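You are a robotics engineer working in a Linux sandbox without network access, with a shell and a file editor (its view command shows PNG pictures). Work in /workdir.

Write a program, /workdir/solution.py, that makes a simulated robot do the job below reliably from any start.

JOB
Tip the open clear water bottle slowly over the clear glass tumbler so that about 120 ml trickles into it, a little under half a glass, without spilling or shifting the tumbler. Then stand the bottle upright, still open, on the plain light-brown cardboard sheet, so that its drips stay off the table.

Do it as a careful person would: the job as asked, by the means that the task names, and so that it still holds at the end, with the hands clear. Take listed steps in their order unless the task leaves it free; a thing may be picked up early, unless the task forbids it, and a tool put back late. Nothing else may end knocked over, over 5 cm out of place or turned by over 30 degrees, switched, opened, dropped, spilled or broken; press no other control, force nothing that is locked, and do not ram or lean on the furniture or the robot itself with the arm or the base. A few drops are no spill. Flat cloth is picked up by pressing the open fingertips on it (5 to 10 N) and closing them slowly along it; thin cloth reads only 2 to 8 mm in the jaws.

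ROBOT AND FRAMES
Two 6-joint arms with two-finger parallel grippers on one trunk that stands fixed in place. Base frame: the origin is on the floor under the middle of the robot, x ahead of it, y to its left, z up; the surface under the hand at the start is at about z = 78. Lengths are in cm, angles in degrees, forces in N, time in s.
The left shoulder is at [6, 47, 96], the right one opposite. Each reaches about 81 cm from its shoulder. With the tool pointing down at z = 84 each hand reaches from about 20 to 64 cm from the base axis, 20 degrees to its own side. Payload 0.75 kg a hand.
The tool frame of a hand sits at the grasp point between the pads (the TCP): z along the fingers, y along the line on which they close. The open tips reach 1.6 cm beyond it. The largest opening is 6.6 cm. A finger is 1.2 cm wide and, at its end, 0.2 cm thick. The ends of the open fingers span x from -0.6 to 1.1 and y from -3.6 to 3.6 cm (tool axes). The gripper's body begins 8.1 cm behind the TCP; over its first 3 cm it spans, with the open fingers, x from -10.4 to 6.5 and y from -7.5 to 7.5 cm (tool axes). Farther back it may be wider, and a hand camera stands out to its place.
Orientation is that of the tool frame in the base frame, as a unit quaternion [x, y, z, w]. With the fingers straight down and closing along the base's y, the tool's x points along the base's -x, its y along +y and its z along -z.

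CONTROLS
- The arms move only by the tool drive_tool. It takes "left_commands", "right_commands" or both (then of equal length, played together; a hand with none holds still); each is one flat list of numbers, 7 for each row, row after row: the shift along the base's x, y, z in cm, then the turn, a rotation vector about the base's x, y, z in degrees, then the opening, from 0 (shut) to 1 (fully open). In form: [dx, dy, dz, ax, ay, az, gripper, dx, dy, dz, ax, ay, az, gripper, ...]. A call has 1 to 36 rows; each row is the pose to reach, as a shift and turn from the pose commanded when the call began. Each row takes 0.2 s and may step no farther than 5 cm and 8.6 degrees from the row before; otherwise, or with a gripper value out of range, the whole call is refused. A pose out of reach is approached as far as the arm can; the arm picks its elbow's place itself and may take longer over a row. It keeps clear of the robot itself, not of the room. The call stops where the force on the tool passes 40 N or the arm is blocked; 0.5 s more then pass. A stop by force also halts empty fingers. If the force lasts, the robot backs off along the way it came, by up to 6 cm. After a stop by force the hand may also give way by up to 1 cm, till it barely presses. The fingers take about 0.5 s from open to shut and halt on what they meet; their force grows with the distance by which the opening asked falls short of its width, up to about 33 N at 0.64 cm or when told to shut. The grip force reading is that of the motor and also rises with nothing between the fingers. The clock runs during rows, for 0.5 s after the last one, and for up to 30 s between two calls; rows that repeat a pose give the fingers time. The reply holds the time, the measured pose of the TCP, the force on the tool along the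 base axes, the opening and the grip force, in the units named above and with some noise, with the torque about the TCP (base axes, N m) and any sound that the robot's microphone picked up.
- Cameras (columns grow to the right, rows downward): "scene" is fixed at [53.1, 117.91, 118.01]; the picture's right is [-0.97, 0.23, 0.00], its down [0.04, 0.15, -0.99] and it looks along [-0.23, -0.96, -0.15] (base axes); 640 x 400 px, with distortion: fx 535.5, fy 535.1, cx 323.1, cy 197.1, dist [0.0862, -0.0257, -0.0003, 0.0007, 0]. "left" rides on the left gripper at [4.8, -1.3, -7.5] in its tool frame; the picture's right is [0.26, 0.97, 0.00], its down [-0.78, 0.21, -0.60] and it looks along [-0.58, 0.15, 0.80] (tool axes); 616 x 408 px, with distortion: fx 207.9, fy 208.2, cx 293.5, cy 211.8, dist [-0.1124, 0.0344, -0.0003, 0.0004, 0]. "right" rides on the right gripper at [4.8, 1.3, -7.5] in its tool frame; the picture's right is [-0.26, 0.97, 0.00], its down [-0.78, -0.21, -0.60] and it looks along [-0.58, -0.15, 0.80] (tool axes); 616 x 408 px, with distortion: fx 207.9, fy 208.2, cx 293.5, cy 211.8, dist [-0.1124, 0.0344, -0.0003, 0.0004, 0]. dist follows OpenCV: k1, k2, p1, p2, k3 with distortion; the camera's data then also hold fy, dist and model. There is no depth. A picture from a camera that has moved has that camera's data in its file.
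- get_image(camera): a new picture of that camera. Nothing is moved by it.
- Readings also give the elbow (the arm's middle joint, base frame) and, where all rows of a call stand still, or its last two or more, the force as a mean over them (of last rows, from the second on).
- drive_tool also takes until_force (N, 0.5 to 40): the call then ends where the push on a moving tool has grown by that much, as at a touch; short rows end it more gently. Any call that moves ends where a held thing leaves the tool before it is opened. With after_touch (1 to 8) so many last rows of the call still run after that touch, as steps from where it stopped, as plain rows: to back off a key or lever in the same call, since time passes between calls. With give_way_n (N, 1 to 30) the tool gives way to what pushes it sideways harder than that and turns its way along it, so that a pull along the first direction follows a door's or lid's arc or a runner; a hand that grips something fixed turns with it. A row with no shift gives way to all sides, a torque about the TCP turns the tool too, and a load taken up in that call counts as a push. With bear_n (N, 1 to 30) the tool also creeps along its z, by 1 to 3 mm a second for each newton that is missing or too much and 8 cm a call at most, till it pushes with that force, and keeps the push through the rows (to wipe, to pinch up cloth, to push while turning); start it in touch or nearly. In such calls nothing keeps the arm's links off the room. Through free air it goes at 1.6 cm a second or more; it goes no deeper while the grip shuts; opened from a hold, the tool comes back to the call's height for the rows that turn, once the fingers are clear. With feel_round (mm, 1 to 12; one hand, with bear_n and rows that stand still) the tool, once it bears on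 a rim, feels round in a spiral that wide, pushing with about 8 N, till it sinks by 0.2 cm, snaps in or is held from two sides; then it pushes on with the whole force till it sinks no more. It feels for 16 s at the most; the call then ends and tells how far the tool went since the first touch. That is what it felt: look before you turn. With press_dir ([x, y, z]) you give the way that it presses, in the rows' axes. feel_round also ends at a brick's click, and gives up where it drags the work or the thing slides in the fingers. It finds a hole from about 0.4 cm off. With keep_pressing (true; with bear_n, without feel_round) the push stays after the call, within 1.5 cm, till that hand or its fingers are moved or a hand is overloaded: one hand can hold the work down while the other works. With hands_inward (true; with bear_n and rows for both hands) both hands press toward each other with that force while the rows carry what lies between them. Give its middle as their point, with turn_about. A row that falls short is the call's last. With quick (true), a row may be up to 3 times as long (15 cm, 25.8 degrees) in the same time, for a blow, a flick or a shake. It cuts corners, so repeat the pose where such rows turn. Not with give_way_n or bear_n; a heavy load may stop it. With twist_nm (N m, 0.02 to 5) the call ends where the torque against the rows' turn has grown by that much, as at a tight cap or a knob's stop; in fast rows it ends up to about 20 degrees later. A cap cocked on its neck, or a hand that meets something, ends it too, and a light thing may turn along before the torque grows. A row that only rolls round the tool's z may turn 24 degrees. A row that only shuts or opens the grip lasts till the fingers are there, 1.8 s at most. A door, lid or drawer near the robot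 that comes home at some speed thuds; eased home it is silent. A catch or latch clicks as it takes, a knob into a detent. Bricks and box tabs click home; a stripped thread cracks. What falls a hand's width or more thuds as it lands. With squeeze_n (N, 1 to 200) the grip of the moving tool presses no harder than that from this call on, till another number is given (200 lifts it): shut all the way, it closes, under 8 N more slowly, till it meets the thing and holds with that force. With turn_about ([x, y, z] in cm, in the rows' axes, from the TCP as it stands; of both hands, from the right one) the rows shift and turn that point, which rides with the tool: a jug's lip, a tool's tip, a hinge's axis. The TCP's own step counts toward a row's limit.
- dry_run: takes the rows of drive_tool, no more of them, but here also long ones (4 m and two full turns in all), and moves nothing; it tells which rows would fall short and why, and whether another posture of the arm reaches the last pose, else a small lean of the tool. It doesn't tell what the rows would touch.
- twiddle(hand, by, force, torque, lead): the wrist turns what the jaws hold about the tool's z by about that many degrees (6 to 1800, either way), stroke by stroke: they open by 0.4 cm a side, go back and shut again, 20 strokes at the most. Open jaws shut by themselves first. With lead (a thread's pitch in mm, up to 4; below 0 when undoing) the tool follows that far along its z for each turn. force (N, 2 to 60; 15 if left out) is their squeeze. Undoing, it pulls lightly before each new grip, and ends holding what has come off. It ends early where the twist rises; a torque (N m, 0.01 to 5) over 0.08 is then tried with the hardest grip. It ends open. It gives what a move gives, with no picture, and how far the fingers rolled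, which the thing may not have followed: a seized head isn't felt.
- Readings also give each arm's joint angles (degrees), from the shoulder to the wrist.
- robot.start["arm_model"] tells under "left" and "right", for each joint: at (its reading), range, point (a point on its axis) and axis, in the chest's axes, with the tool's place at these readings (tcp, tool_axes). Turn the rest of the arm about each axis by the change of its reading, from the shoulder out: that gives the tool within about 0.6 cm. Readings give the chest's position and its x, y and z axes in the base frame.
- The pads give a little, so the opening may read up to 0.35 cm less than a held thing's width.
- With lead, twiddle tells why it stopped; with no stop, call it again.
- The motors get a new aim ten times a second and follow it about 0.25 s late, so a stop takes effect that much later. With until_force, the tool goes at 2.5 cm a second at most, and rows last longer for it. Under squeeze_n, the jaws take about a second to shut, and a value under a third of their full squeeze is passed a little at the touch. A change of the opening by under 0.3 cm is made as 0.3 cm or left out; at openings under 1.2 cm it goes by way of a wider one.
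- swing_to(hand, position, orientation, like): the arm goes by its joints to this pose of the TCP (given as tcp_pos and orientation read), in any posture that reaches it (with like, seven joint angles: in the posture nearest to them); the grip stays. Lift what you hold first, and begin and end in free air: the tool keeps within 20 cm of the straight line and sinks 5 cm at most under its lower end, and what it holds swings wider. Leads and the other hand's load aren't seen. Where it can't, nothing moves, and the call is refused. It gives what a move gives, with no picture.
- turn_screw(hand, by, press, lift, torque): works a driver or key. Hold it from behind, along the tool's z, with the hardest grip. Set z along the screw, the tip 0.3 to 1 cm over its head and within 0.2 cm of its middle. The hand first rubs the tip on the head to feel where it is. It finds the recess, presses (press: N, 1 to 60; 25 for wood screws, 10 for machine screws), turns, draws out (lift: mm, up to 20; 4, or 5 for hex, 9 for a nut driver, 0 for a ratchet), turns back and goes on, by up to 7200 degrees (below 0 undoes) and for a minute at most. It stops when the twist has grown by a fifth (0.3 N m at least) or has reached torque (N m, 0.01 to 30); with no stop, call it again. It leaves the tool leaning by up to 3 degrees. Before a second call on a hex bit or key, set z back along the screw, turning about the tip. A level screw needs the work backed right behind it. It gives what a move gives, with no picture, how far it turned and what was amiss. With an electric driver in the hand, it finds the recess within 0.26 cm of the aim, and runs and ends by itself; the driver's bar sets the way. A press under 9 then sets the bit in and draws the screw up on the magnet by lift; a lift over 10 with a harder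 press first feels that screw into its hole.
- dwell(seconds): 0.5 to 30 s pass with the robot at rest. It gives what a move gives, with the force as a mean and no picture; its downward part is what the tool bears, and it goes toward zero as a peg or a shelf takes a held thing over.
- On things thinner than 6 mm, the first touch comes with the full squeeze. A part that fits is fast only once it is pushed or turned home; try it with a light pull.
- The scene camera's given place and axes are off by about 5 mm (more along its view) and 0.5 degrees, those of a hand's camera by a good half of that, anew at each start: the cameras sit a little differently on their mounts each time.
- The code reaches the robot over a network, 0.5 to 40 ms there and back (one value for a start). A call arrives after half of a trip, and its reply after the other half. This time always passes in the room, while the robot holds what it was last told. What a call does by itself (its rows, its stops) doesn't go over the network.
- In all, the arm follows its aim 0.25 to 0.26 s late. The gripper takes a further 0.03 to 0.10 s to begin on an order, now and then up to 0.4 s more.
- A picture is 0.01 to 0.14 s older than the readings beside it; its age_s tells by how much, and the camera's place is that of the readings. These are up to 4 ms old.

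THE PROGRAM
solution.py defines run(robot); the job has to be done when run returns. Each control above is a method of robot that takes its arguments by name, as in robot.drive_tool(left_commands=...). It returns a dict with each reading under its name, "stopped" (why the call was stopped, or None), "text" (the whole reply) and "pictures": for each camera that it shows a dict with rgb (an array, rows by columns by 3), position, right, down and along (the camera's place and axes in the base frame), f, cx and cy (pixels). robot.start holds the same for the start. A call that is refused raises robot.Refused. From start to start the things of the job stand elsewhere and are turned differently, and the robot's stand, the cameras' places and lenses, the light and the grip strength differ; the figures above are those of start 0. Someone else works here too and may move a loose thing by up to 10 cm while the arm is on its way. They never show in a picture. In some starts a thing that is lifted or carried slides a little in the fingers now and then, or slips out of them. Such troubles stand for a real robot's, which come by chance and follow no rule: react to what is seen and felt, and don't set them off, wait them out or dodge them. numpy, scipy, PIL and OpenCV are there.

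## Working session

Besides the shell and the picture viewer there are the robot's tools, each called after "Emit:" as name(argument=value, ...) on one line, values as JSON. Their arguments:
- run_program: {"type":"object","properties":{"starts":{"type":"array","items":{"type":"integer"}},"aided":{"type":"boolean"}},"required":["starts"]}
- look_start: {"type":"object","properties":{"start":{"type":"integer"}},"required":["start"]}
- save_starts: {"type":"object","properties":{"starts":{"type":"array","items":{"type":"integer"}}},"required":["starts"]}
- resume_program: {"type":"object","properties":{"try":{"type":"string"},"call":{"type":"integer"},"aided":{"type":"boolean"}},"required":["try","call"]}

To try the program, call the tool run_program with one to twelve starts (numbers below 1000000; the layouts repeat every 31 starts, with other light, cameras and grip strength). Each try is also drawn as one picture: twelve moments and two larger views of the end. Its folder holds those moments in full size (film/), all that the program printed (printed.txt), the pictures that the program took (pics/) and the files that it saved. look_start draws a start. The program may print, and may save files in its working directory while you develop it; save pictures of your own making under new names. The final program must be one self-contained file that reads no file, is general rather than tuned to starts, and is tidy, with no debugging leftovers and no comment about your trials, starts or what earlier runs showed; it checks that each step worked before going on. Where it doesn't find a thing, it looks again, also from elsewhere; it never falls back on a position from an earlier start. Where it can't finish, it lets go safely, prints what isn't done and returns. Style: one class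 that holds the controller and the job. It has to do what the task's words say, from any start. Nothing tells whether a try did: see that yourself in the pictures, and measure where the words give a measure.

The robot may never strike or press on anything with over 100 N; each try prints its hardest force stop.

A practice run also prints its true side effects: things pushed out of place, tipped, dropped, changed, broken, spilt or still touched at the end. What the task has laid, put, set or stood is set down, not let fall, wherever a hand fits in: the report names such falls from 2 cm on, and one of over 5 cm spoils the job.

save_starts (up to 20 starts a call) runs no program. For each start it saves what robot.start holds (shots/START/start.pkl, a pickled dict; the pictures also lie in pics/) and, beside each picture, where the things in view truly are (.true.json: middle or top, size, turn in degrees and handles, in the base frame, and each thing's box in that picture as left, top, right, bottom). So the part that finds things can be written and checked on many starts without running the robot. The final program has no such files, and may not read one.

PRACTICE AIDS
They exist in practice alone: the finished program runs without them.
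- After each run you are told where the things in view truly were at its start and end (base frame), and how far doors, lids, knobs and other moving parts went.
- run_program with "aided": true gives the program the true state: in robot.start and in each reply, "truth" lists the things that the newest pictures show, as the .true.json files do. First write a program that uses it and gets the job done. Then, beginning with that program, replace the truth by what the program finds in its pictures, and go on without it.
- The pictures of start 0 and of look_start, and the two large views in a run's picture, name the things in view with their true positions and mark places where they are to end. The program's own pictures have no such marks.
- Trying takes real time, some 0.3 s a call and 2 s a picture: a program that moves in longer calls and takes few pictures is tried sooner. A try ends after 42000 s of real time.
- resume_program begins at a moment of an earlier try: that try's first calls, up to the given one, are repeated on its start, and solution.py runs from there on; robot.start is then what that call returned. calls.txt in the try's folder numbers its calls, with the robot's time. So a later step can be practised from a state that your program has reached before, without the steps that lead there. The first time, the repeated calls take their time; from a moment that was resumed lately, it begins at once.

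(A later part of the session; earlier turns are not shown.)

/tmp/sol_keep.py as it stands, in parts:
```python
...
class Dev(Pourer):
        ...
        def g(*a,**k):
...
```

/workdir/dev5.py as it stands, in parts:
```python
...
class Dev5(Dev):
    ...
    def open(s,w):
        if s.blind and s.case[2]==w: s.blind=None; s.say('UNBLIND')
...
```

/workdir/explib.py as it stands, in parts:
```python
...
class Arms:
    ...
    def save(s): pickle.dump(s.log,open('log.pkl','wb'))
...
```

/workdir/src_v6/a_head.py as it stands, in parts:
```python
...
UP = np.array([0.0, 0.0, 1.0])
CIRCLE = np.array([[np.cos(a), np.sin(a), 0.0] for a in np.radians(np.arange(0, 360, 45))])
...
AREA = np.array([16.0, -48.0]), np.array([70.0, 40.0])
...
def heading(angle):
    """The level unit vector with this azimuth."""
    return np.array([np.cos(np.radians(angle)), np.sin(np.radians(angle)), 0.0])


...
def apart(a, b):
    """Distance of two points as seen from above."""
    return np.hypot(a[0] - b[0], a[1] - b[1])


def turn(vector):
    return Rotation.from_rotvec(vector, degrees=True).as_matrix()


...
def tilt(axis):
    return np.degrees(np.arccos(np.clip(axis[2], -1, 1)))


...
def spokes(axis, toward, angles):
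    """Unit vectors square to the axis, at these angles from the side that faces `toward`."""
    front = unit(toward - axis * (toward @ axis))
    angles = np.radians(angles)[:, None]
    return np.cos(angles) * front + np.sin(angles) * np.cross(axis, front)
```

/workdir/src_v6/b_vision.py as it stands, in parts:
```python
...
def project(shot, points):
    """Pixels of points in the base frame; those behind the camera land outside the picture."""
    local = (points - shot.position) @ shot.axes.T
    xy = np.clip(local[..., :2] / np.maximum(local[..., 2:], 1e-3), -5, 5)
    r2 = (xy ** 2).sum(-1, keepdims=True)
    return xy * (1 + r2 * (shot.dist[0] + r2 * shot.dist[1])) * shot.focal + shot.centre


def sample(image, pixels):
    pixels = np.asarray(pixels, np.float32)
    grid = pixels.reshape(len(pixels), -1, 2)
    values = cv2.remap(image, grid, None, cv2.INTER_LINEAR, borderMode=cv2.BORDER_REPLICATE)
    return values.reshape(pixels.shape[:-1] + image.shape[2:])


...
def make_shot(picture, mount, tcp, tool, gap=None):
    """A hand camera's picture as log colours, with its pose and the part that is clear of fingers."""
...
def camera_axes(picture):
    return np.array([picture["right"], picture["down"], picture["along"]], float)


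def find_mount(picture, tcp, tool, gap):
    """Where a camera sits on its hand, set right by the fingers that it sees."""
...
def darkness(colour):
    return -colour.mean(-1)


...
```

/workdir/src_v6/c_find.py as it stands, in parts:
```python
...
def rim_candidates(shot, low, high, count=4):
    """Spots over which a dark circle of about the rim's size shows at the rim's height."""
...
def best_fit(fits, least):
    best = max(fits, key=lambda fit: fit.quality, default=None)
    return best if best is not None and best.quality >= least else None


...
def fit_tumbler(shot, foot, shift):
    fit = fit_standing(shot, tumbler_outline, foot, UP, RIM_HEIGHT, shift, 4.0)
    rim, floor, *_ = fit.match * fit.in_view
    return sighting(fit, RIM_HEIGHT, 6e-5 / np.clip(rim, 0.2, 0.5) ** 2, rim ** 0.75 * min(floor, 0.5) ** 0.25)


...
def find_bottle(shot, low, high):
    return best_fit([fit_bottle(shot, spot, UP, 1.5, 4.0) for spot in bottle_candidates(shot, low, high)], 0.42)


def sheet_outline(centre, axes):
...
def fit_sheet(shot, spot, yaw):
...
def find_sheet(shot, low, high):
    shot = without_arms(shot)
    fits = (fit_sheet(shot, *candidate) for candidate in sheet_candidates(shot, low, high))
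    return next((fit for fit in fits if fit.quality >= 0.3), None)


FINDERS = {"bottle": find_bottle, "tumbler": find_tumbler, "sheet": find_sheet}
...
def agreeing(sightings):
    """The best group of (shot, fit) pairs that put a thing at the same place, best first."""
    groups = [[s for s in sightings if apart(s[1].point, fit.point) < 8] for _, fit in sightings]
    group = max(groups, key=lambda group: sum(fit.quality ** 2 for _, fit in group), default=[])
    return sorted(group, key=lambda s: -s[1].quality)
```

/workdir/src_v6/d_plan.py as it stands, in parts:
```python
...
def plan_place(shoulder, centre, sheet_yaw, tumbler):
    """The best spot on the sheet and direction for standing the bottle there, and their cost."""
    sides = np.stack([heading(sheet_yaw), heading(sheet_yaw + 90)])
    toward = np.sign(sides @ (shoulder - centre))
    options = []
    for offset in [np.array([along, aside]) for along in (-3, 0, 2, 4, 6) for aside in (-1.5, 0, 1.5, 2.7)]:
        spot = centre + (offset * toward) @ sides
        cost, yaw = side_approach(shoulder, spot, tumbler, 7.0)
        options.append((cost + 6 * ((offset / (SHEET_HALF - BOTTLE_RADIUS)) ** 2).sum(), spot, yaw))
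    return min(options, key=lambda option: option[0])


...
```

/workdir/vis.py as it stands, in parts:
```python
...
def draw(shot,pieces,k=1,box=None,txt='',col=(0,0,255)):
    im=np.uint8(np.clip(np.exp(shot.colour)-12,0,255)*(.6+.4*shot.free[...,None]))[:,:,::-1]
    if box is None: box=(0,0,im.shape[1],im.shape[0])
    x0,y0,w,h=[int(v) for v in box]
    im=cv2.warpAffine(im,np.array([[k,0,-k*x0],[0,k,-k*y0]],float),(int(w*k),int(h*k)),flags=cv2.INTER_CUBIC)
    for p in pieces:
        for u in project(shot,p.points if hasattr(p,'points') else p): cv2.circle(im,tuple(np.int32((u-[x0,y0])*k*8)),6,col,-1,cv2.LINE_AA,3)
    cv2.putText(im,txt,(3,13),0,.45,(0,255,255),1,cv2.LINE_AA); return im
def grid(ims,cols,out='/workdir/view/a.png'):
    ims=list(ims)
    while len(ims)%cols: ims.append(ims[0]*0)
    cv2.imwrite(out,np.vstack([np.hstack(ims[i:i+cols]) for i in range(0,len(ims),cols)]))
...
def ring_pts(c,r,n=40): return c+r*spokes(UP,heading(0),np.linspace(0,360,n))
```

View /workdir/view/a.png

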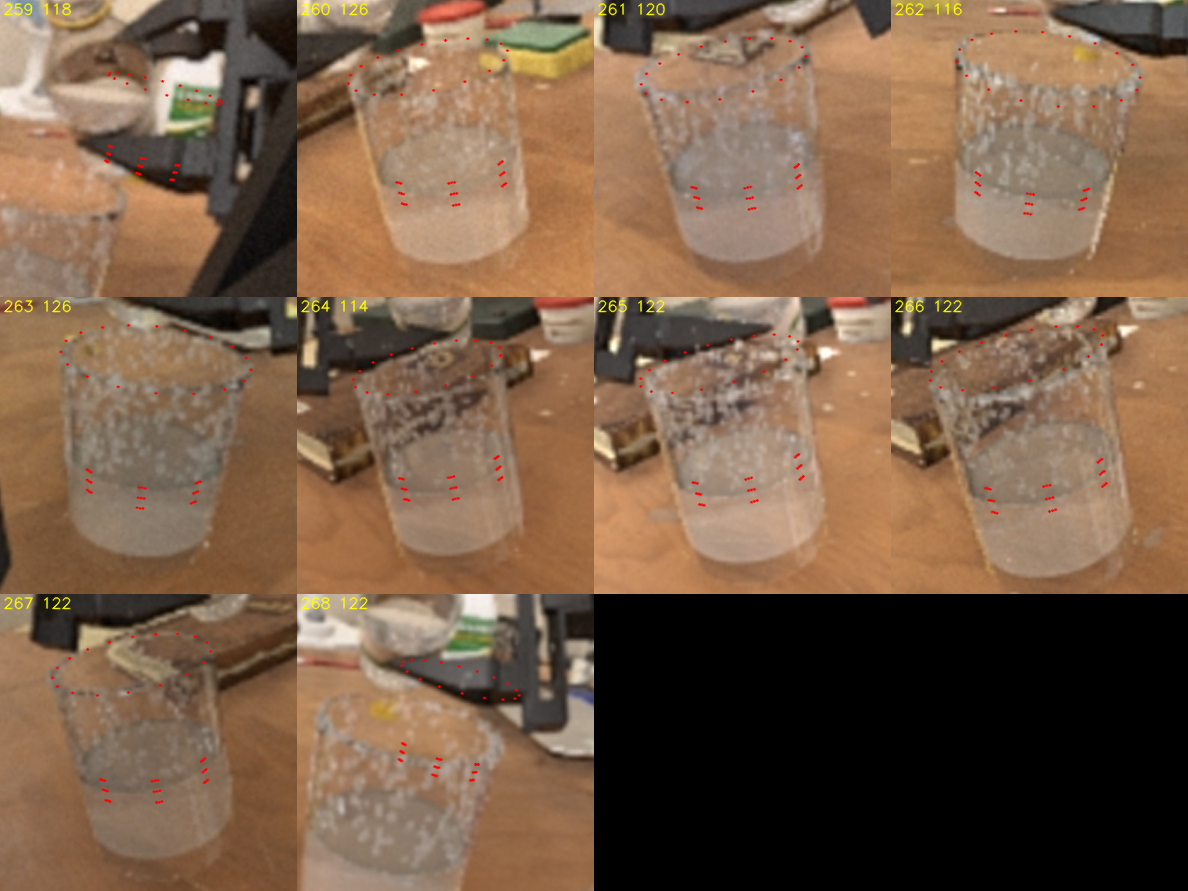

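View /workdir/runs/040_start265/film.png

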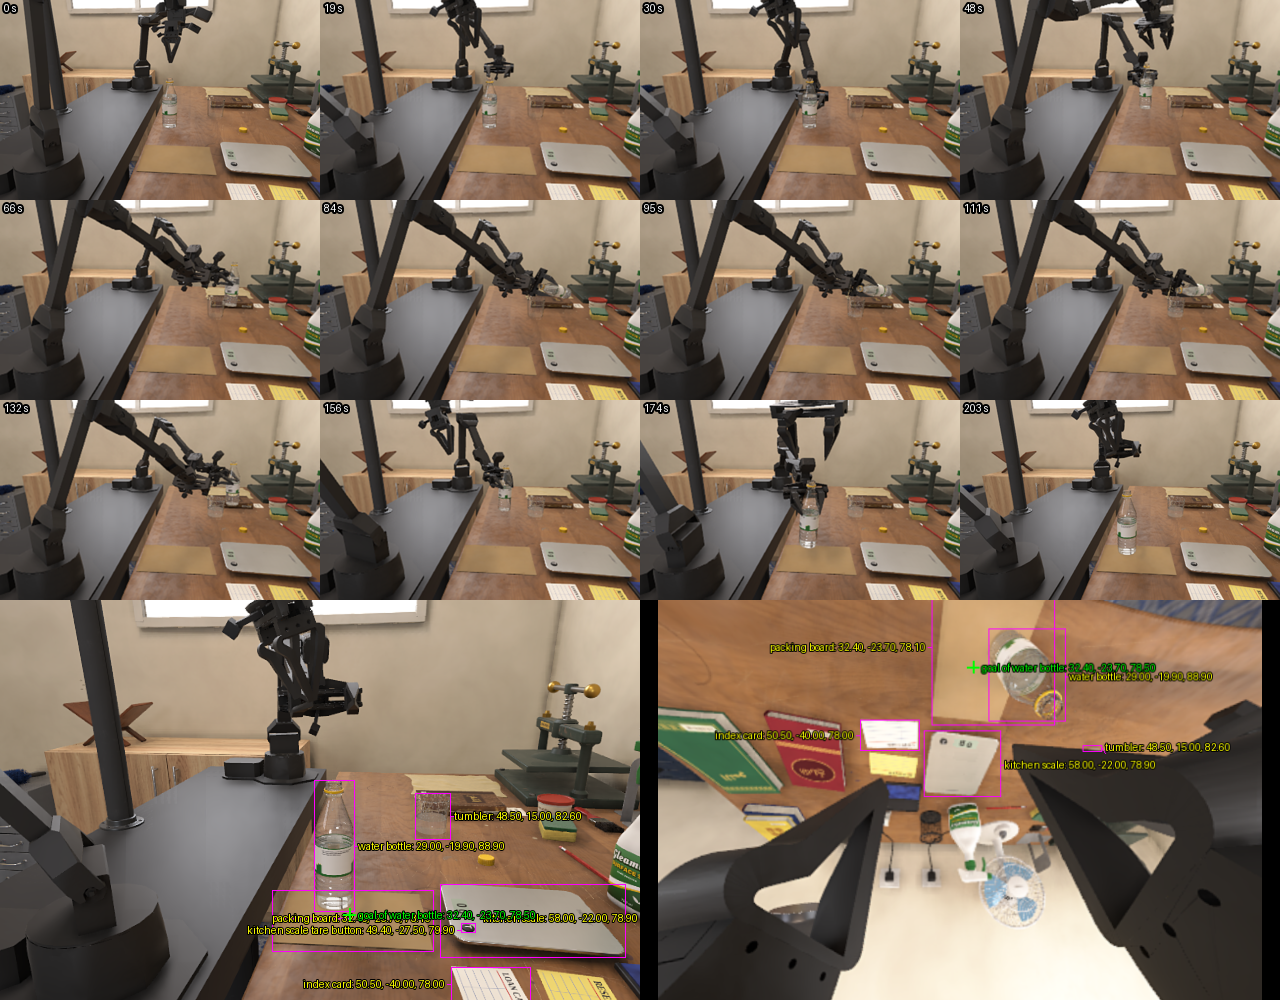

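View /workdir/runs/040_start259/film.png

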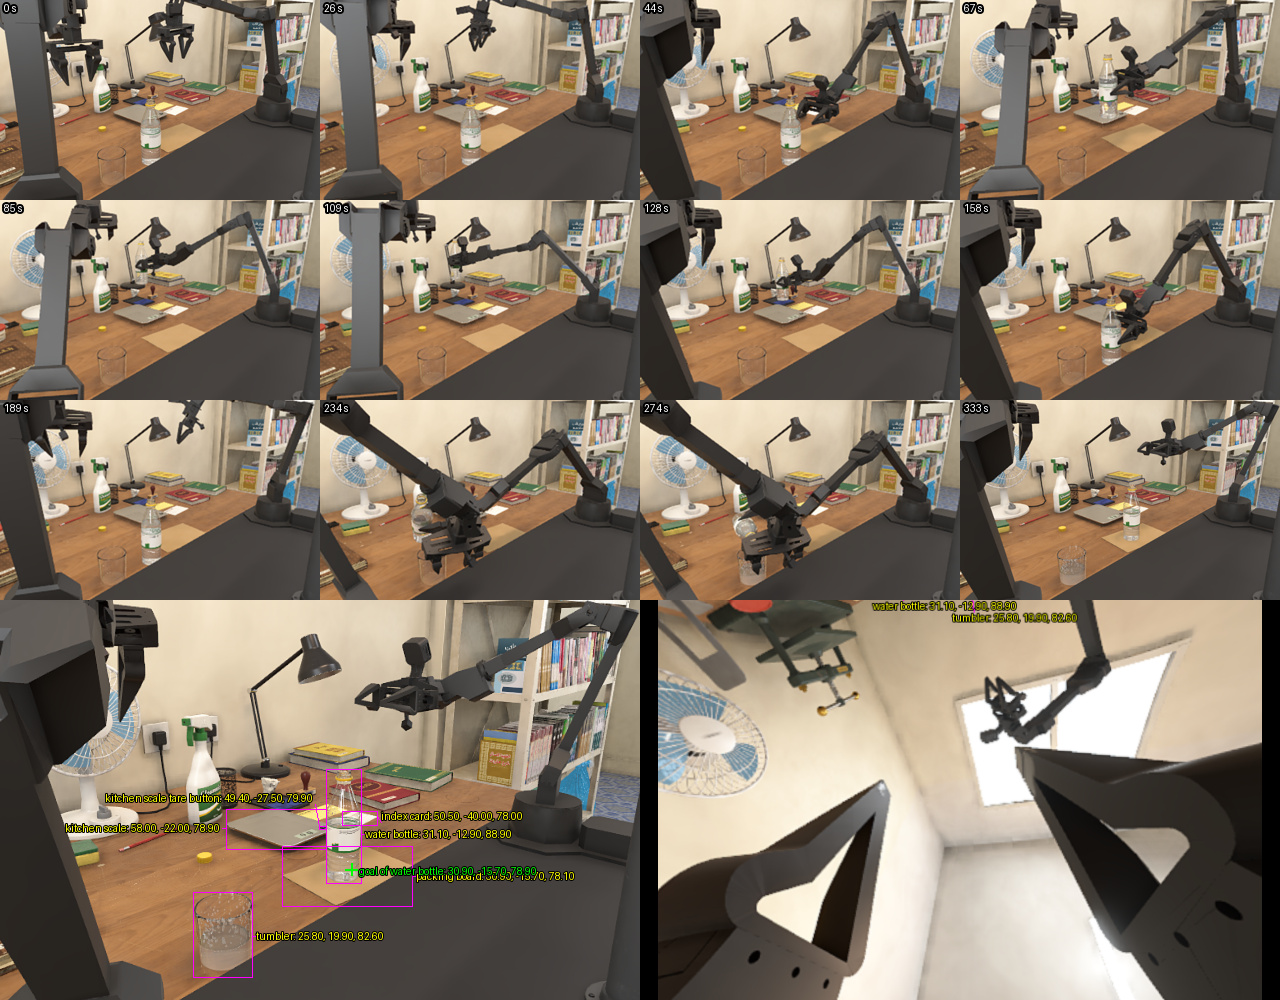

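```bash
cd /workdir; sed -n 1,70p src/c_find.py; sed -n 94,107p src/c_find.py; sed -n 150,176p src/c_find.py; sed -n 239,246p src/c_find.py; sed -n 334,350p src/c_find.py; ls runs/040_start259/pics | grep png | head -50 | tr '\n' ' '; cat t77.py
```

```text
def tumbler_outline(shot, foot, axis):
    """The dark rim, the greyish floor or top of the water, the near edge of the base and the two sides.
    Over water the base pales, and the water's lower edge stands in for it."""
    view = shot.position - foot
    zoom = shot.focal[0] / np.linalg.norm(view - RIM_HEIGHT * axis)

    def rim(profiles):
        return saturate(ridge(darkness(profiles), np.clip(0.3 * zoom, 2.0, 4)), 0.15)

    def floor(profiles):
        return saturate(rise(greyness(profiles), 1.5), 0.08)

    circle = spokes(axis, view, np.linspace(-175, 175, 60))
    base = foot + FLOOR_HEIGHT * axis * (shot.level > FLOOR_HEIGHT + 0.3)
    pieces = [curve(foot + RIM_HEIGHT * axis + RIM_RADIUS * circle, -circle, rim, 1.5),
              curve(foot + shot.level * axis + inner_radius(shot.level) * circle, -circle, floor),
              curve(base + BASE_RADIUS * circle[20:40], -circle[20:40], floor, 0.4)]
    above = view @ axis
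    flank = np.degrees(np.arccos(min(outer_radius(above) / np.linalg.norm(view - above * axis), 0.9)))
    heights = np.linspace(1.0, RIM_HEIGHT - 1.0, 20)[:, None]
    return pieces + [curve(foot + heights * axis + outer_radius(heights) * spoke, -spoke, floor, 0.5)
                     for spoke in spokes(axis, view, [-flank, flank])]


def fit_standing(shot, outline, foot, axis, pivot, shift, angle):
    """A round thing near a guessed pose, which may be off by `shift` and by `angle` about `pivot`."""
    def pose(x):
        leaning = lean(axis, x[3:])
        return foot + x[:3] + pivot * (axis - leaning), leaning

    x, match, in_view = align(shot, lambda x: outline(shot, *pose(x)), [shift] * 3 + [angle] * 2)
    found_foot, found_axis = pose(x)
    return SimpleNamespace(foot=found_foot, axis=found_axis, match=match, in_view=in_view)


def table_grid(low, high, pitch):
    x, y = np.meshgrid(np.arange(low[0], high[0], pitch), np.arange(low[1], high[1], pitch), indexing="ij")
    return np.stack([x, y, np.full_like(x, TABLE)], axis=-1)


def peaks(score, spacing, count):
    """Indices of the highest local maxima of a map."""
    tops = np.argwhere((score == ndimage.maximum_filter(score, spacing)) & (score > 0))
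    return [tuple(top) for top in tops[np.argsort(-score[tuple(tops.T)])[:count]]]


def rim_candidates(shot, low, high, count=4):
    """Spots over which a dark circle of about the rim's size shows at the rim's height."""
    pitch, margin = 0.2, 5.5
    spots = table_grid(low - margin, high + margin, pitch)
    pixels = project(shot, spots + RIM_HEIGHT * UP)
    plan = cv2.GaussianBlur(sample(darkness(shot.colour), pixels), (0, 0), 0.7)
    free = sample(shot.free, pixels)

    def shifted(image, offset):
        matrix = np.float32([[1, 0, -offset[1] / pitch], [0, 1, -offset[0] / pitch]])
        return cv2.warpAffine(image, matrix, image.shape[::-1], borderMode=cv2.BORDER_REPLICATE)

    radii = RIM_RADIUS * np.array([0.86, 0.93, 1.0, 1.07, 1.15])
    score = np.zeros((len(radii),) + plan.shape, np.float32)
    for angle in range(0, 180, 10):
        way = heading(angle)
        line = plan - np.maximum(shifted(plan, 0.6 * way), shifted(plan, -0.6 * way))
        line = cv2.dilate(saturate(line, 0.12) * free, np.ones((2, 2)))
        for total, radius in zip(score, radii):
            total += shifted(line, radius * way) + shifted(line, -radius * way)
    return [spots[top] for top in peaks(score.max(0), 15, count)]



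def sighting(fit, height, depth_noise, quality):
    """Add to a fit its best-known point, which lies at `height` on its axis, and how good it is."""
    fit.height, fit.point = height, fit.foot + height * fit.axis
    fit.depth_noise, fit.quality = depth_noise, quality * (tilt(fit.axis) < 14)
    return fit


def best_fit(fits, least):
    best = max(fits, key=lambda fit: fit.quality, default=None)
    return best if best is not None and best.quality >= least else None


def fit_tumbler(shot, foot, shift):
    fit = fit_standing(shot, tumbler_outline, foot, UP, RIM_HEIGHT, shift, 4.0)
    rim, floor, *_ = fit.match * fit.in_view
    return sighting(fit, RIM_HEIGHT, 6e-5 / np.clip(rim, 0.2, 0.5) ** 2, rim ** 0.75 * min(floor, 0.5) ** 0.25)


def confirm_tumbler(shot, foot, shift=1.5):
    """The tumbler, if it is where it is expected; there a fainter rim will do."""
    fit = fit_tumbler(without_arms(shot), foot, shift)
    clear = np.average(fit.match * fit.in_view, weights=[3, 2, 1, 1, 1]) > 0.32 and fit.quality > 0.08
    return fit if clear and apart(fit.foot, foot) < 2.5 else None


def still_there(shot, tumbler):
    """Whether the tumbler's outline shows where it was fitted by a camera that has not moved."""
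    match = rate_outline(shot, tumbler_outline(shot, tumbler.foot, tumbler.axis))[0]
    return match.sum() > 0.65 * tumbler.match.sum()


def find_tumbler(shot, low, high):
    return best_fit([fit_tumbler(shot, spot, 1.5) for spot in rim_candidates(shot, low, high)], 0.36)


def find_bottle(shot, low, high):
    return best_fit([fit_bottle(shot, spot, UP, 1.5, 4.0) for spot in bottle_candidates(shot, low, high)], 0.42)


def find_near(shot, name, place, reach=14.0):
    """A thing at its last place, or as far from it as someone may have moved it."""
    fit = (name == "tumbler" and confirm_tumbler(shot, place)
           or name == "sheet" and confirm_sheet(shot, place, shot.sheet_yaw)
           or FINDERS[name](shot, place[:2] - reach, np.minimum(place[:2] + reach, AREA[1])))
    return fit if fit is not None and apart(fit.foot, place) < reach else None


def agreeing(sightings):
    """The best group of (shot, fit) pairs that put a thing at the same place, best first."""
    groups = [[s for s in sightings if apart(s[1].point, fit.point) < 8] for _, fit in sightings]
    group = max(groups, key=lambda group: sum(fit.quality ** 2 for _, fit in group), default=[])
    return sorted(group, key=lambda s: -s[1].quality)
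000_left.png 000_right.png 000_scene.png 003_left.png 004_right.png 007_left.png 008_right.png 010_left.png 011_right.png 014_left.png 015_right.png 017_left.png 018_right.png 021_left.png 022_right.png 024_left.png 025_right.png 028_left.png 029_right.png 034_left.png 036_left.png 039_left.png 041_right.png 043_right.png 046_right.png 048_right.png 050_right.png 052_right.png 055_right.png 057_right.png 061_right.png 064_right.png 067_left.png 075_right.png 076_left.png 079_right.png 080_left.png 084_right.png 085_left.png 088_right.png 089_left.png 093_right.png 094_left.png 097_right.png 098_left.png 102_right.png 103_left.png 105_right.png 106_left.png 109_right.png # the watcher's picture after the last pour, with volume marks on the near wall
from vis import *
import sys,re
ims=[]
for d in sorted(glob.glob('/workdir/runs/'+sys.argv[1]+'_start*')):
    TRUE={212:(41.1,25.7),213:(52.7,5.1),214:(52.2,6.9),215:(43.1,24),216:(46.7,17.3),217:(34.4,26.2),218:(51.6,15.2),219:(41.2,11.5),220:(35.5,8.4),221:(53,9.1),222:(42.6,28.2),223:(32.7,15.3)}; n=int(d.split('start')[1])
    if n!=219: continue
    calls=[l.split()[-1] for l in open(d+'/calls.txt') if l.strip()]
    k=max(i for i,c in enumerate(calls) if c=='dwell'); later=sum(c=='get_image' for c in calls[k:])
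    fs=sorted((f[:-4] for f in glob.glob(d+'/pics/*.png')),key=lambda f:int(os.path.basename(f).split('_')[0]))
    f=fs[-later]; p=json.load(open(f+'.json')); p['rgb']=cv2.imread(f+'.png')[:,:,::-1]
    m=SimpleNamespace(position=np.zeros(3),axes=camera_axes(p))
    sh=make_shot(p,m,np.array(p['position']),np.eye(3)); sh.level=4.4
    g=sh.position+20*unit(at_height(sh.axes[2],0))
    spots=[at_height(TRUE[n],78)+[a,b,c] for a in(-2,0,2) for b in(-2,0,2) for c in(-3,-1.5,0,1.5)]
    same=[g for g in fs if np.linalg.norm(np.subtract(json.load(open(g+'.json'))['position'],p['position']))<0.3]
    q=json.load(open(same[0]+'.json')); q['rgb']=cv2.imread(same[0]+'.png')[:,:,::-1]
    dry=make_shot(q,SimpleNamespace(position=np.zeros(3),axes=camera_axes(q)),np.array(q['position']),np.eye(3)); dry.level=1.2
    fit=max((fit_tumbler(dry,s,1.5) for s in spots),key=lambda t:t.match@[2,1,1,1,1]); print(os.path.basename(same[0]),fit.match)
    marks=[]
    for v in (100,120,140):
        hs=np.linspace(2,7,200); h=np.interp(v,volume_at(hs),hs)
        marks.append(fit.foot+h*fit.axis+inner_radius(h)*spokes(fit.axis,sh.position-fit.foot,np.array([-42,-40,-38,-2,0,2,38,40,42.])))
    marks.append(fit.foot+RIM_HEIGHT*fit.axis+RIM_RADIUS*spokes(fit.axis,heading(0),np.arange(0,360,20.)))
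    c=project(sh,fit.foot+5.0*fit.axis)
    im=draw(sh,marks,2.4,(c[0]-62,c[1]-62,124,124)); im=np.ascontiguousarray(im[::-1,::-1])
    cv2.putText(im,d.split('start')[1]+' '+re.search(r'about (\d+)',open(d+'/printed.txt').read()).group(1),(3,14),0,.5,(0,255,255),1,cv2.LINE_AA); ims.append(im)
grid(ims,1)
```

```bash
cd /workdir; sed -n 19,54p src/b_vision.py; cat > ul.py <<'E'
# shots of an unaided run, with the nominal camera mounts
from vis import *
NOM={'left':([4.8,-1.3,-7.5],[[.26,.97,0],[-.78,.21,-.6],[-.58,.15,.8]]),'right':([4.8,1.3,-7.5],[[-.26,.97,0],[-.78,-.21,-.6],[-.58,-.15,.8]])}
def load(f):
    p=json.load(open(f+'.json')); p['rgb']=cv2.imread(f+'.png')[:,:,::-1]
    for k in ('position','right','down','along'): p[k]=np.array(p[k])
    return p
class Plain:
    def __init__(s,d):
        s.dir=d; s.n=int(d.split('start')[1]); s.mounts={}
        s.fs=sorted((f[:-4] for f in glob.glob(d+'/pics/*.png') if not os.path.basename(f).startswith('000')),key=lambda f:int(os.path.basename(f).split('_')[0]))
        for h,(pos,ax) in NOM.items():
            p=load(d+'/pics/000_'+h); u,_,v=np.linalg.svd(ax); tool=camera_axes(p).T@(u@v)
            s.mounts[h]=find_mount(p,p['position']-tool@pos,tool,6.6)
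    def shot(s,k):
        f=s.fs[k]; h=f.split('_')[-1]; p=load(f); m=s.mounts[h]; tool=camera_axes(p).T@m.axes
        sh=make_shot(p,m,p['position']-tool@m.given,tool,6.6); sh.hand=h; sh.level=1.2; sh.name=os.path.basename(f); return sh
E
cat > t88.py <<'E'
from ul import *
r=Plain('/workdir/runs/040_start259'); T=np.array([25.8,19.9,78]); ims=[]
for k in range(16):
    sh=r.shot(k); fits=[fit_tumbler(sh,s,1.5) for s in rim_candidates(sh,*AREA)]
    t=fit_tumbler(sh,T,1.5)
    print(sh.name,[(np.round(f.point[:2]).tolist(),round(float(f.quality),2)) for f in fits if f.quality>.2],'true seed',np.round(t.point,1),round(t.quality,2),np.round(t.in_view[:2],1))
    if k<12: ims.append(draw(sh,[ring_pts(T+9.2*UP,3.85)]+[ring_pts(f.point,3.85,12) for f in fits if f.quality>.36],.5,txt=sh.name))
grid(ims,4)
E
python3 t88.py
```

```text
def finger_outline(side, gap):
    return np.stack([FINGER[:, 0], side * (gap / 2 + FINGER[:, 1]), FINGER[:, 2]], axis=1)


def make_shot(picture, mount, tcp, tool, gap=None):
    """A hand camera's picture as log colours, with its pose and the part that is clear of fingers."""
    shot = SimpleNamespace(
        tcp=tcp, tool=tool, position=tcp + tool @ mount.position, axes=mount.axes @ tool.T,
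        focal=np.array([picture["f"], picture.get("fy", picture["f"])]),
        centre=np.array([picture["cx"], picture["cy"]]), dist=picture.get("dist", (0, 0)),
        colour=np.log(np.asarray(picture["rgb"], np.float32) + 12))
    free = np.zeros(shot.colour.shape[:2], np.uint8)
    free[2:-2, 2:-2] = 1
    for side in (-1, 1) if gap is not None else ():
        corners = project(shot, tcp + finger_outline(side, gap) @ tool.T)
        corners[[0, 3]] = corners[[1, 2]] + 900 * unit(corners[[0, 3]] - corners[[1, 2]])
        cv2.fillPoly(free, [np.int32(corners)], 0)
        cv2.polylines(free, [np.int32(corners)], True, 0, 7)
    shot.free = free.astype(np.float32)
    return shot


def camera_axes(picture):
    return np.array([picture["right"], picture["down"], picture["along"]], float)


def find_mount(picture, tcp, tool, gap):
    """Where a camera sits on its hand, set right by the fingers that it sees."""
    mount = SimpleNamespace(axes=camera_axes(picture) @ tool, given=(picture["position"] - tcp) @ tool)
    mount.position = mount.given
    mount.position = mount.given - fit_fingers(make_shot(picture, mount, tcp, tool), gap)
    mount.view = make_shot(picture, mount, np.zeros(3), np.eye(3), gap)
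    mount.margins = cv2.distanceTransform(np.uint8(mount.view.free), cv2.DIST_L2, 3)
    return mount


003_left [([25.0, 21.0], 0.51)] true seed [25.3 20.6 86.4] 0.52 [1. 1.]
004_right [([76.0, -25.0], 0.49), ([55.0, -31.0], 0.21), ([72.0, -41.0], 0.36), ([62.0, -14.0], 0.3)] true seed [24.7 19.9 86.7] 0.08 [0.3 0.6]
007_left [] true seed [25.8 19.9 87.2] 0.0 [0. 0.]
008_right [([76.0, -25.0], 0.44), ([55.0, 24.0], 0.25), ([63.0, -14.0], 0.22)] true seed [25.8 19.9 87.2] 0.0 [0. 0.]
010_left [([26.0, 21.0], 0.47)] true seed [25.6 20.6 86.4] 0.48 [1. 1.]
011_right [([64.0, -16.0], 0.31), ([45.0, -48.0], 0.24), ([70.0, 13.0], 0.23), ([65.0, -16.0], 0.31)] true seed [25.8 19.9 87.2] 0.0 [0. 0.]
014_left [] true seed [24.8 19.9 87.3] 0.0 [0.1 0. ]
015_right [([68.0, -12.0], 0.23), ([58.0, 27.0], 0.23)] true seed [25.8 19.9 87.2] 0.0 [0. 0.]
017_left [] true seed [25.8 19.9 87.2] 0.0 [0. 0.]
018_right [([24.0, 29.0], 0.25)] true seed [22.7 18.9 86.4] 0.12 [0.6 0.5]
021_left [([25.0, 21.0], 0.48)] true seed [25.1 20.7 86.8] 0.48 [1. 1.]
022_right [([74.0, -24.0], 0.42), ([71.0, -40.0], 0.35)] true seed [25.8 19.9 87.2] 0.0 [0. 0.]
024_left [([70.0, -9.0], 0.21)] true seed [25.8 19.9 87.2] 0.0 [0. 0.]
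025_right [([73.0, -23.0], 0.26), ([64.0, -12.0], 0.23)] true seed [25.8 19.9 87.2] 0.0 [0. 0.]
028_left [] true seed [25.8 19.9 87.2] 0.0 [0. 0.]
029_right [([72.0, -13.0], 0.21), ([71.0, -13.0], 0.21)] true seed [25.8 19.9 87.2] 0.0 [0. 0.]
```

View /workdir/view/a.png

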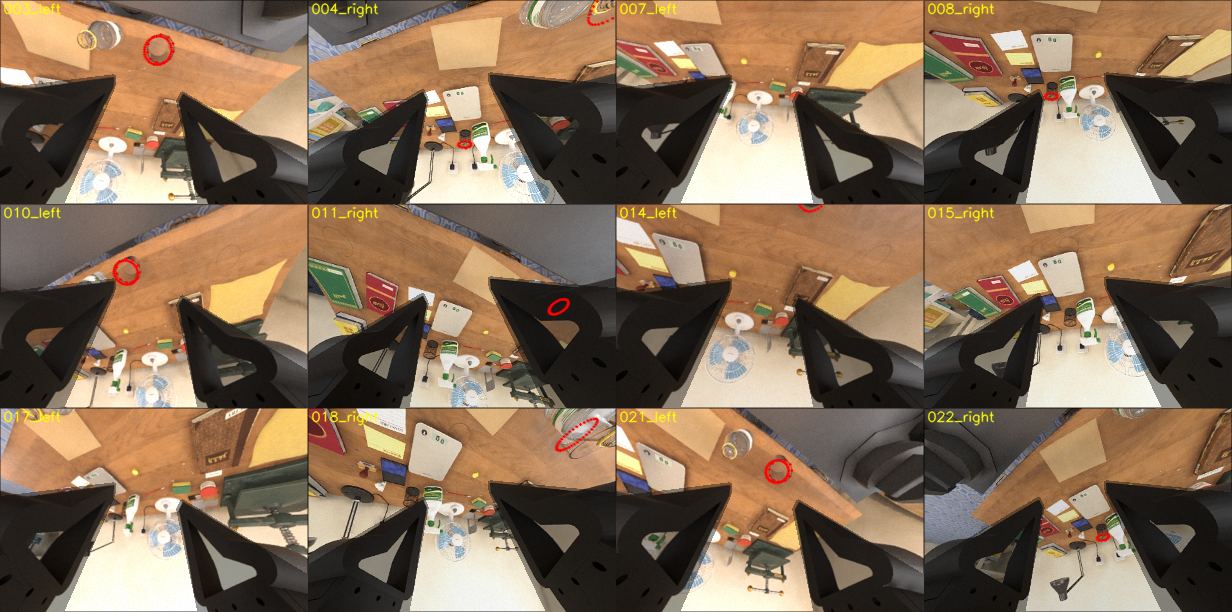

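```bash
cd /workdir; sed -n 55,82p src/b_vision.py; cat > t89.py <<'E'
from ul import *
from multiprocessing import Pool
TRUE={0:(34.4,26.2),1:(51.6,15.2),2:(41.2,11.5),3:(35.5,8.4),4:(53,9.1),5:(42.6,28.2),6:(32.7,15.3),7:(31.5,9),8:(58.3,22.5),9:(59.5,14.4),10:(48.6,8.6),11:(25.8,19.9),12:(61.5,9),13:(33,11.9),14:(33.4,11.2),15:(36.8,14.8),16:(53.8,17.7),17:(48.5,15),18:(51.8,10.9),19:(37.7,22.6),20:(30,6.3)}
def shade(shot,fit):
    circle=spokes(fit.axis,heading(0),np.arange(0,360,15))
    inside=np.vstack([fit.foot+h*fit.axis+r*circle for h in (1.2,3.0) for r in (1,2,2.8)])
    around=fit.foot+6*spokes(fit.axis,shot.position-fit.foot,np.linspace(-100,100,30))
    a,b=(darkness(sample(shot.colour,project(shot,p))) for p in (inside,around))
    return np.median(a)-np.median(b),np.median(a)-np.median(darkness(shot.colour)[shot.free>0])
def f(d):
    r=Plain(d); T=TRUE[r.n%31]; out=[]
    for k in range(16 if r.n==259 else 4):
        sh=r.shot(k)
        for s in rim_candidates(sh,*AREA):
            t=fit_tumbler(sh,s,1.5)
            if t.quality>.3: out.append((r.n,k,apart(t.point,T)<5,t.quality,*t.point[:2],*shade(sh,t),*(t.match*t.in_view)))
    return out
if __name__=='__main__':
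    with Pool(2) as p: A=np.array(sum(p.map(f,sorted(glob.glob('/workdir/runs/039_*')+glob.glob('/workdir/runs/040_*'))),[]))
    np.save('tc.npy',A); g=A[A[:,2]>0]
    print(len(g),'true: percentiles'); print(np.percentile(g[:,3:],[0,5,50,95,100],axis=0)); print(A[A[:,2]==0])
E
OMP_NUM_THREADS=1 OPENBLAS_NUM_THREADS=1 python3 t89.py
```

```text
def darkness(colour):
    return -colour.mean(-1)


def greenness(colour):
    return colour[..., 1] - np.maximum(colour[..., 0], colour[..., 2])


def yellowness(colour):
    return np.maximum(colour[..., 1] - colour[..., 2] - np.abs(colour[..., 0] - colour[..., 1]), 0)


def whiteness(colour):
    return saturate(0.3 - np.ptp(colour, axis=-1), 0.1) * saturate(colour.mean(-1) - 4.3, 0.3)


def greyness(colour):
    """Rises from wood to water, glass and paper."""
    return colour[..., 2] - colour[..., 0]


def without_arms(shot):
    """The shot with all that is as broad and black as the robot taken for hidden."""
    black = np.uint8((darkness(shot.colour) > -4.5) & (greyness(shot.colour) > -0.2))
    black = cv2.dilate(cv2.erode(black, np.ones((5, 5))), np.ones((9, 9)))
    return SimpleNamespace(**{**vars(shot), "free": shot.free * (black == 0)})


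68 true: percentiles
[[ 0.3  25.08  5.02 -0.13 -0.1   0.25  0.19  0.    0.    0.  ]
 [ 0.32 29.97  7.23 -0.09 -0.06  0.28  0.25  0.06  0.06  0.07]
 [ 0.45 40.81 13.41 -0.02  0.05  0.44  0.52  0.56  0.57  0.56]
 [ 0.56 58.   27.31  0.08  0.14  0.6   0.6   0.67  0.7   0.76]
 [ 0.59 63.36 29.42  0.12  0.15  0.62  0.62  0.79  0.73  0.78]]
[[253.     3.     0.     0.31  70.01 -16.38   0.04  -0.26   0.26   0.5    0.12   0.46   0.34]
 [257.     3.     0.     0.37  75.5  -19.82   0.05  -0.29   0.34   0.51   0.13   0.37   0.3 ]
 [259.     1.     0.     0.49  76.22 -24.66   0.53   0.72   0.48   0.82   0.65   0.44   0.43]
 [259.     1.     0.     0.36  72.32 -41.36  -0.25  -0.11   0.32   0.52   0.26   0.6    0.23]
 [259.     1.     0.     0.3   62.47 -14.22   0.06  -0.35   0.26   0.52   0.12   0.41   0.32]
 [259.     3.     0.     0.44  75.87 -24.59   0.54   0.84   0.42   0.82   0.67   0.56   0.51]
 [259.     5.     0.     0.31  64.05 -16.43   0.09  -0.38   0.28   0.43   0.03   0.54   0.32]
 [259.     5.     0.     0.31  64.61 -16.23   0.07  -0.4    0.28   0.45   0.03   0.55   0.28]
 [259.    11.     0.     0.42  74.36 -23.51   0.6    0.74   0.4    0.82   0.58   0.26   0.5 ]
 [259.    11.     0.     0.35  71.44 -39.73  -0.3   -0.13   0.32   0.46   0.19   0.66   0.23]
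 [261.     3.     0.     0.32  74.41 -15.38   0.06  -0.23   0.28   0.5    0.07   0.48   0.37]
 [267.     1.     0.     0.31  67.69  -8.73   0.05  -0.34   0.27   0.5    0.11   0.43   0.29]]
```

```bash
cd /workdir; python3 - <<'E'
p='src/c_find.py'; s=open(p).read()
old=s[s.index('def find_tumbler('):s.index('def find_bottle(')]
new='''def see_through(shot, tumbler):
    """Whether a fitted tumbler is about as bright inside as the table before it, unlike a dark cup."""
    inside = tumbler.foot + 2 * tumbler.axis + np.vstack([CIRCLE, 2 * CIRCLE, 2.8 * CIRCLE])
    before = tumbler.foot + 6 * spokes(tumbler.axis, shot.position - tumbler.foot, np.linspace(-100, 100, 30))
    inner, outer = (np.median(darkness(sample(shot.colour, project(shot, points)))) for points in (inside, before))
    return inner < outer + 0.3


def find_tumbler(shot, low, high):
    fits = [fit_tumbler(shot, spot, 1.5) for spot in rim_candidates(shot, low, high)]
    return best_fit([fit for fit in fits if fit.point[0] < high[0] + 2 and see_through(shot, fit)], 0.36)


'''
open(p,'w').write(s.replace(old,new))
p='src/d_plan.py'; s=open(p).read(); assert '1.5, 2.7)' in s; open(p,'w').write(s.replace('1.5, 2.7)','1.2, 2.2)'))
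E
cat > t90.py <<'E'
from ul import *
from multiprocessing import Pool
import sys
def f(d):
    r=Plain(d); seen={n:[] for n in FINDERS}; o=f'{r.n}'
    for k in range(16):
        sh=r.shot(k)
        for n,fd in FINDERS.items():
            t=fd(sh,*AREA)
            if t is not None: seen[n].append((sh,t))
        if k in(3,9) and all(len(agreeing(v))>1 for v in seen.values()): break
    for n,v in seen.items():
        g=agreeing(v); o+=f" {n[0]}{np.round(g[0][1].foot[:2]).astype(int)}x{len(g)} q{g[0][1].quality:.2f}"
        for s in v:
            if not any(s is x for x in g): o+=f" FALSE{np.round(s[1].foot[:2]).astype(int)} q{s[1].quality:.2f}"
    return o+f' n{k+1}'
if __name__=='__main__':
    with Pool(2) as p: print('\n'.join(p.map(f,sorted(sum([glob.glob(f'/workdir/runs/{a}_*') for a in sys.argv[1:]],[])))))
E
OMP_NUM_THREADS=1 OPENBLAS_NUM_THREADS=1 python3 t90.py 039 040
sed -e 's/TRUE={.*}; n=/TRUE={259:(25.8,19.9),268:(30,6.3)}; n=/' -e 's/if n!=219: continue/if n not in TRUE: continue/' -e 's/grid(ims,1)/grid(ims,len(ims))/' t77.py > t91.py; python3 t91.py 040
```

```text
248 b[46 11]x3 q0.57 t[36 28]x2 q0.45 s[ 33 -24]x2 q0.55 n4
249 b[50 -4]x2 q0.57 t[49 14]x3 q0.44 s[ 43 -26]x4 q0.61 n4
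250 b[55  8]x2 q0.67 t[44 12]x3 q0.59 s[ 36 -28]x3 q0.59 n4
251 b[52 -6]x2 q0.60 t[35 10]x3 q0.45 s[ 35 -27]x2 q0.56 n4
252 b[31  3]x2 q0.64 t[54  9]x3 q0.43 s[ 36 -25]x3 q0.51 n4
253 b[55 -3]x2 q0.58 t[45 30]x4 q0.49 s[ 33 -15]x3 q0.45 n4
254 b[48  3]x2 q0.58 t[33 14]x2 q0.56 s[ 35 -22]x2 q0.56 n4
255 b[45 -4]x5 q0.59 t[32 10]x3 q0.45 s[ 35 -28]x4 q0.63 n10
256 b[49  8]x6 q0.60 t[58 22]x3 q0.41 s[ 37 -15]x6 q0.55 n10
257 b[53 -8]x7 q0.62 t[59 14]x3 q0.46 s[ 34 -18]x6 q0.59 n10
258 b[ 52 -10]x6 q0.64 t[45 10]x8 q0.62 s[ 40 -31]x6 q0.61 n10
259 b[25  6]x2 q0.60 t[25 21]x3 q0.51 s[ 27 -14]x5 q0.67 n16
260 b[37  8]x7 q0.61 t[62 12]x2 q0.42 s[ 45 -12]x8 q0.66 n10
261 b[45 14]x3 q0.65 t[32 12]x3 q0.57 s[ 35 -24]x2 q0.58 n4
262 b[52  3]x4 q0.59 t[35 12]x5 q0.58 s[ 36 -13]x4 q0.44 FALSE[ 42 -24] q0.60 n10
263 b[40 -2]x2 q0.56 t[35 14]x4 q0.52 s[ 36 -25]x3 q0.54 n4
264 b[53  2]x4 q0.61 t[55 14]x6 q0.56 s[ 39 -24]x6 q0.68 n10
265 b[28  2]x2 q0.61 t[51 16]x3 q0.47 s[ 31 -24]x3 q0.66 n4
266 b[50 -6]x2 q0.64 t[50  9]x3 q0.48 s[ 38 -25]x4 q0.63 n4
267 b[43  9]x2 q0.60 t[37 24]x3 q0.56 s[ 32 -10]x2 q0.60 n4
268 b[41  3]x6 q0.60 t[32  5]x3 q0.56 s[ 33 -32]x4 q0.61 n10
283_left [0.32 0.29 0.05 0.55 0.7 ]
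072_left [0.25 0.46 0.47 0.53 0.67]
```

View /workdir/view/a.png

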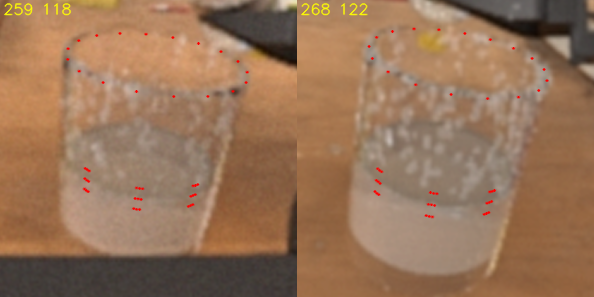

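```bash
cd /workdir; sed -n '/^def sheet_outline/,/^FINDERS/p' src/c_find.py; cat > t92.py <<'E'
from ul import *
r=Plain('/workdir/runs/040_start262'); ims=[]
for k in range(10):
    sh=r.shot(k); t=find_sheet(sh,*AREA); u=fit_sheet(sh,np.array([35.4,-13.7,78]),2.0)
    print(sh.name,t and (np.round(t.foot),round(t.quality,2),np.round(t.match,2),np.round(t.in_view,1)),'| true',round(u.quality,2),np.round(u.match,2),np.round(u.in_view,1))
    ims.append(draw(sh,sheet_outline(t.foot,turn(t.yaw*UP).T) if t else [],.48,txt=sh.name))
grid(ims[:8],4)
E
python3 t92.py
```

```text
def sheet_outline(centre, axes):
    def edge(profiles):
        brown_inside = np.clip(-5 * np.roll(greyness(profiles), -6, axis=1), 0, 1)
        return brown_inside * np.sqrt(saturate(rise(profiles[..., 1], 1.2), 0.15)
                                      * saturate(rise(profiles[..., 1] - profiles[..., 0], 1.8), 0.06))

    corners = centre + np.array([[1, 1], [1, -1], [-1, -1], [-1, 1]]) * SHEET_HALF @ axes[:, :2].T
    return [curve(np.linspace(start, end, 32)[1:-1], unit(2 * centre - start - end), edge)
            for start, end in zip(corners, np.roll(corners, 1, axis=0))]


def sheet_candidates(shot, low, high, count=4):
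    """Spots and directions of rectangles that are a little paler and less red than the wood round them."""
    pitch, margin = 0.5, 16
    spots = table_grid(low - margin, high + margin, pitch)
    pixels = project(shot, spots)
    colour, free = sample(shot.colour, pixels), sample(shot.free, pixels)
    tint = colour[..., 1:] - colour[..., :1]
    wooden = (free > 0.9) & (np.abs(tint - WOOD_TINT) < [0.15, 0.25]).all(-1)
    if wooden.sum() < 400:
        return []
    off = (tint - np.quantile(tint[wooden], 0.35, axis=0) - SHEET_TINT) / [0.07, 0.13]
    evidence = np.float32((np.exp(-(off ** 2).sum(-1) / 2) - 0.4) * free)
    window = table_grid([-margin] * 2, [margin + pitch] * 2, pitch)
    yaws, scores = np.arange(0, 180, 6), []
    for yaw in yaws:
        outside = (np.abs(window @ turn(yaw * UP)[:, :2]) - SHEET_HALF).max(-1)
        kernel = np.float32(outside < 0) - np.float32((outside >= 0) & (outside < 2.5))
        scores.append(cv2.filter2D(evidence, -1, kernel / (outside < 0).sum(), borderType=cv2.BORDER_CONSTANT))
    allowed = ((spots[..., :2] >= low) & (spots[..., :2] <= high)).all(-1)
    return [(spots[top[1:]], yaws[top[0]]) for top in peaks((np.array(scores) - 0.2) * allowed, (5, 9, 9), count)]


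def fit_sheet(shot, spot, yaw):
    def pose(x):
        return spot + x[:3], turn(x[3:]) @ turn(yaw * UP)

    x, match, in_view = align(shot, lambda x: sheet_outline(*pose(x)), [1.5, 1.5, 1.5, 3, 3, 4])
    centre, axes = pose(x)
    edges = match * in_view
    fit = SimpleNamespace(foot=centre - SHEET_THICKNESS * UP, axis=axes[:, 2], yaw=azimuth(axes[:, 0]),
                          match=match, in_view=in_view)
    return sighting(fit, SHEET_THICKNESS, 2.5e-4, np.sqrt(np.sort(edges)[1] * edges.mean()))


def confirm_sheet(shot, spot, yaw):
    """The sheet, if it is where it is expected; there one clear corner will do."""
    fit = fit_sheet(without_arms(shot), spot, yaw)
    ends, sides = (fit.match * fit.in_view).reshape(2, 2).sum(0)
    clear = min(ends, sides) > 0.2 and ends + sides > 0.35 * max(fit.in_view.sum(), 2.0)
    return fit if clear and tilt(fit.axis) < 8 and apart(fit.foot, spot) < 2.0 else None


def find_sheet(shot, low, high):
    shot = without_arms(shot)
    fits = (fit_sheet(shot, *candidate) for candidate in sheet_candidates(shot, low, high))
    return next((fit for fit in fits if fit.quality >= 0.3), None)


FINDERS = {"bottle": find_bottle, "tumbler": find_tumbler, "sheet": find_sheet}
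003_left None | true 0.06 [0.66 0.   0.7  0.04] [0.8 0.  0.7 0.3]
004_right (array([ 36., -13.,  79.]), np.float64(0.4), array([0.61, 0.68, 0.63, 0.  ], dtype=float32), array([0.6, 0.9, 1. , 0.5])) | true 0.4 [0.62 0.68 0.65 0.  ] [0.6 0.9 1.  1. ]
007_left None | true 0.05 [0.08 0.49 0.03 0.  ] [0.5 1.  0.5 0. ]
008_right (array([ 37., -12.,  79.]), np.float64(0.41), array([0.68, 0.68, 0.69, 0.  ]), array([0.6, 1. , 0.7, 0. ])) | true 0.4 [0.68 0.68 0.68 0.  ] [0.6 1.  0.7 0. ]
010_left None | true 0.0 [0.09 0.4  0.   0.  ] [0.2 0.5 0.  0. ]
011_right (array([ 37., -13.,  78.]), np.float64(0.42), array([0.67, 0.67, 0.67, 0.03], dtype=float32), array([0.6, 1. , 1. , 0.8])) | true 0.4 [0.67 0.67 0.64 0.  ] [0.6 1.  1.  0.8]
014_left None | true 0.04 [0.08 0.49 0.03 0.  ] [0.5 1.  0.3 0. ]
015_right (array([ 36., -13.,  78.]), np.float64(0.44), array([0.67, 0.68, 0.67, 0.  ]), array([0.7, 1. , 0.9, 0. ])) | true 0.42 [0.67 0.68 0.67 0.  ] [0.6 1.  0.9 0. ]
017_left (array([ 42., -24.,  78.]), np.float64(0.6), array([0.03, 0.7 , 0.69, 0.69], dtype=float32), array([1., 1., 1., 1.])) | true 0.08 [0.1  0.49 0.04 0.04] [0.9 1.  1.  0.6]
018_right None | true 0.29 [0.65 0.67 0.68 0.  ] [0.6 1.  0.4 0. ]
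```

View /workdir/view/a.png

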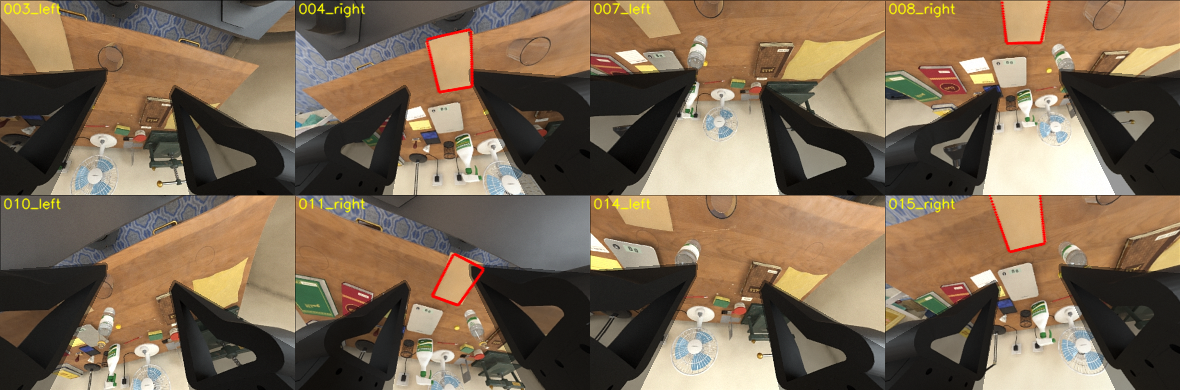

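```bash
cd /workdir; python3 - <<'E'
from ul import *
r=Plain('/workdir/runs/040_start262'); sh=r.shot(8); t=find_sheet(sh,*AREA)
grid([draw(sh,sheet_outline(t.foot,turn(t.yaw*UP)),1,txt=sh.name)],1); print(tilt(t.axis),t.yaw)
E
```

```text
3.7334400770257927 97.76767783038825
```

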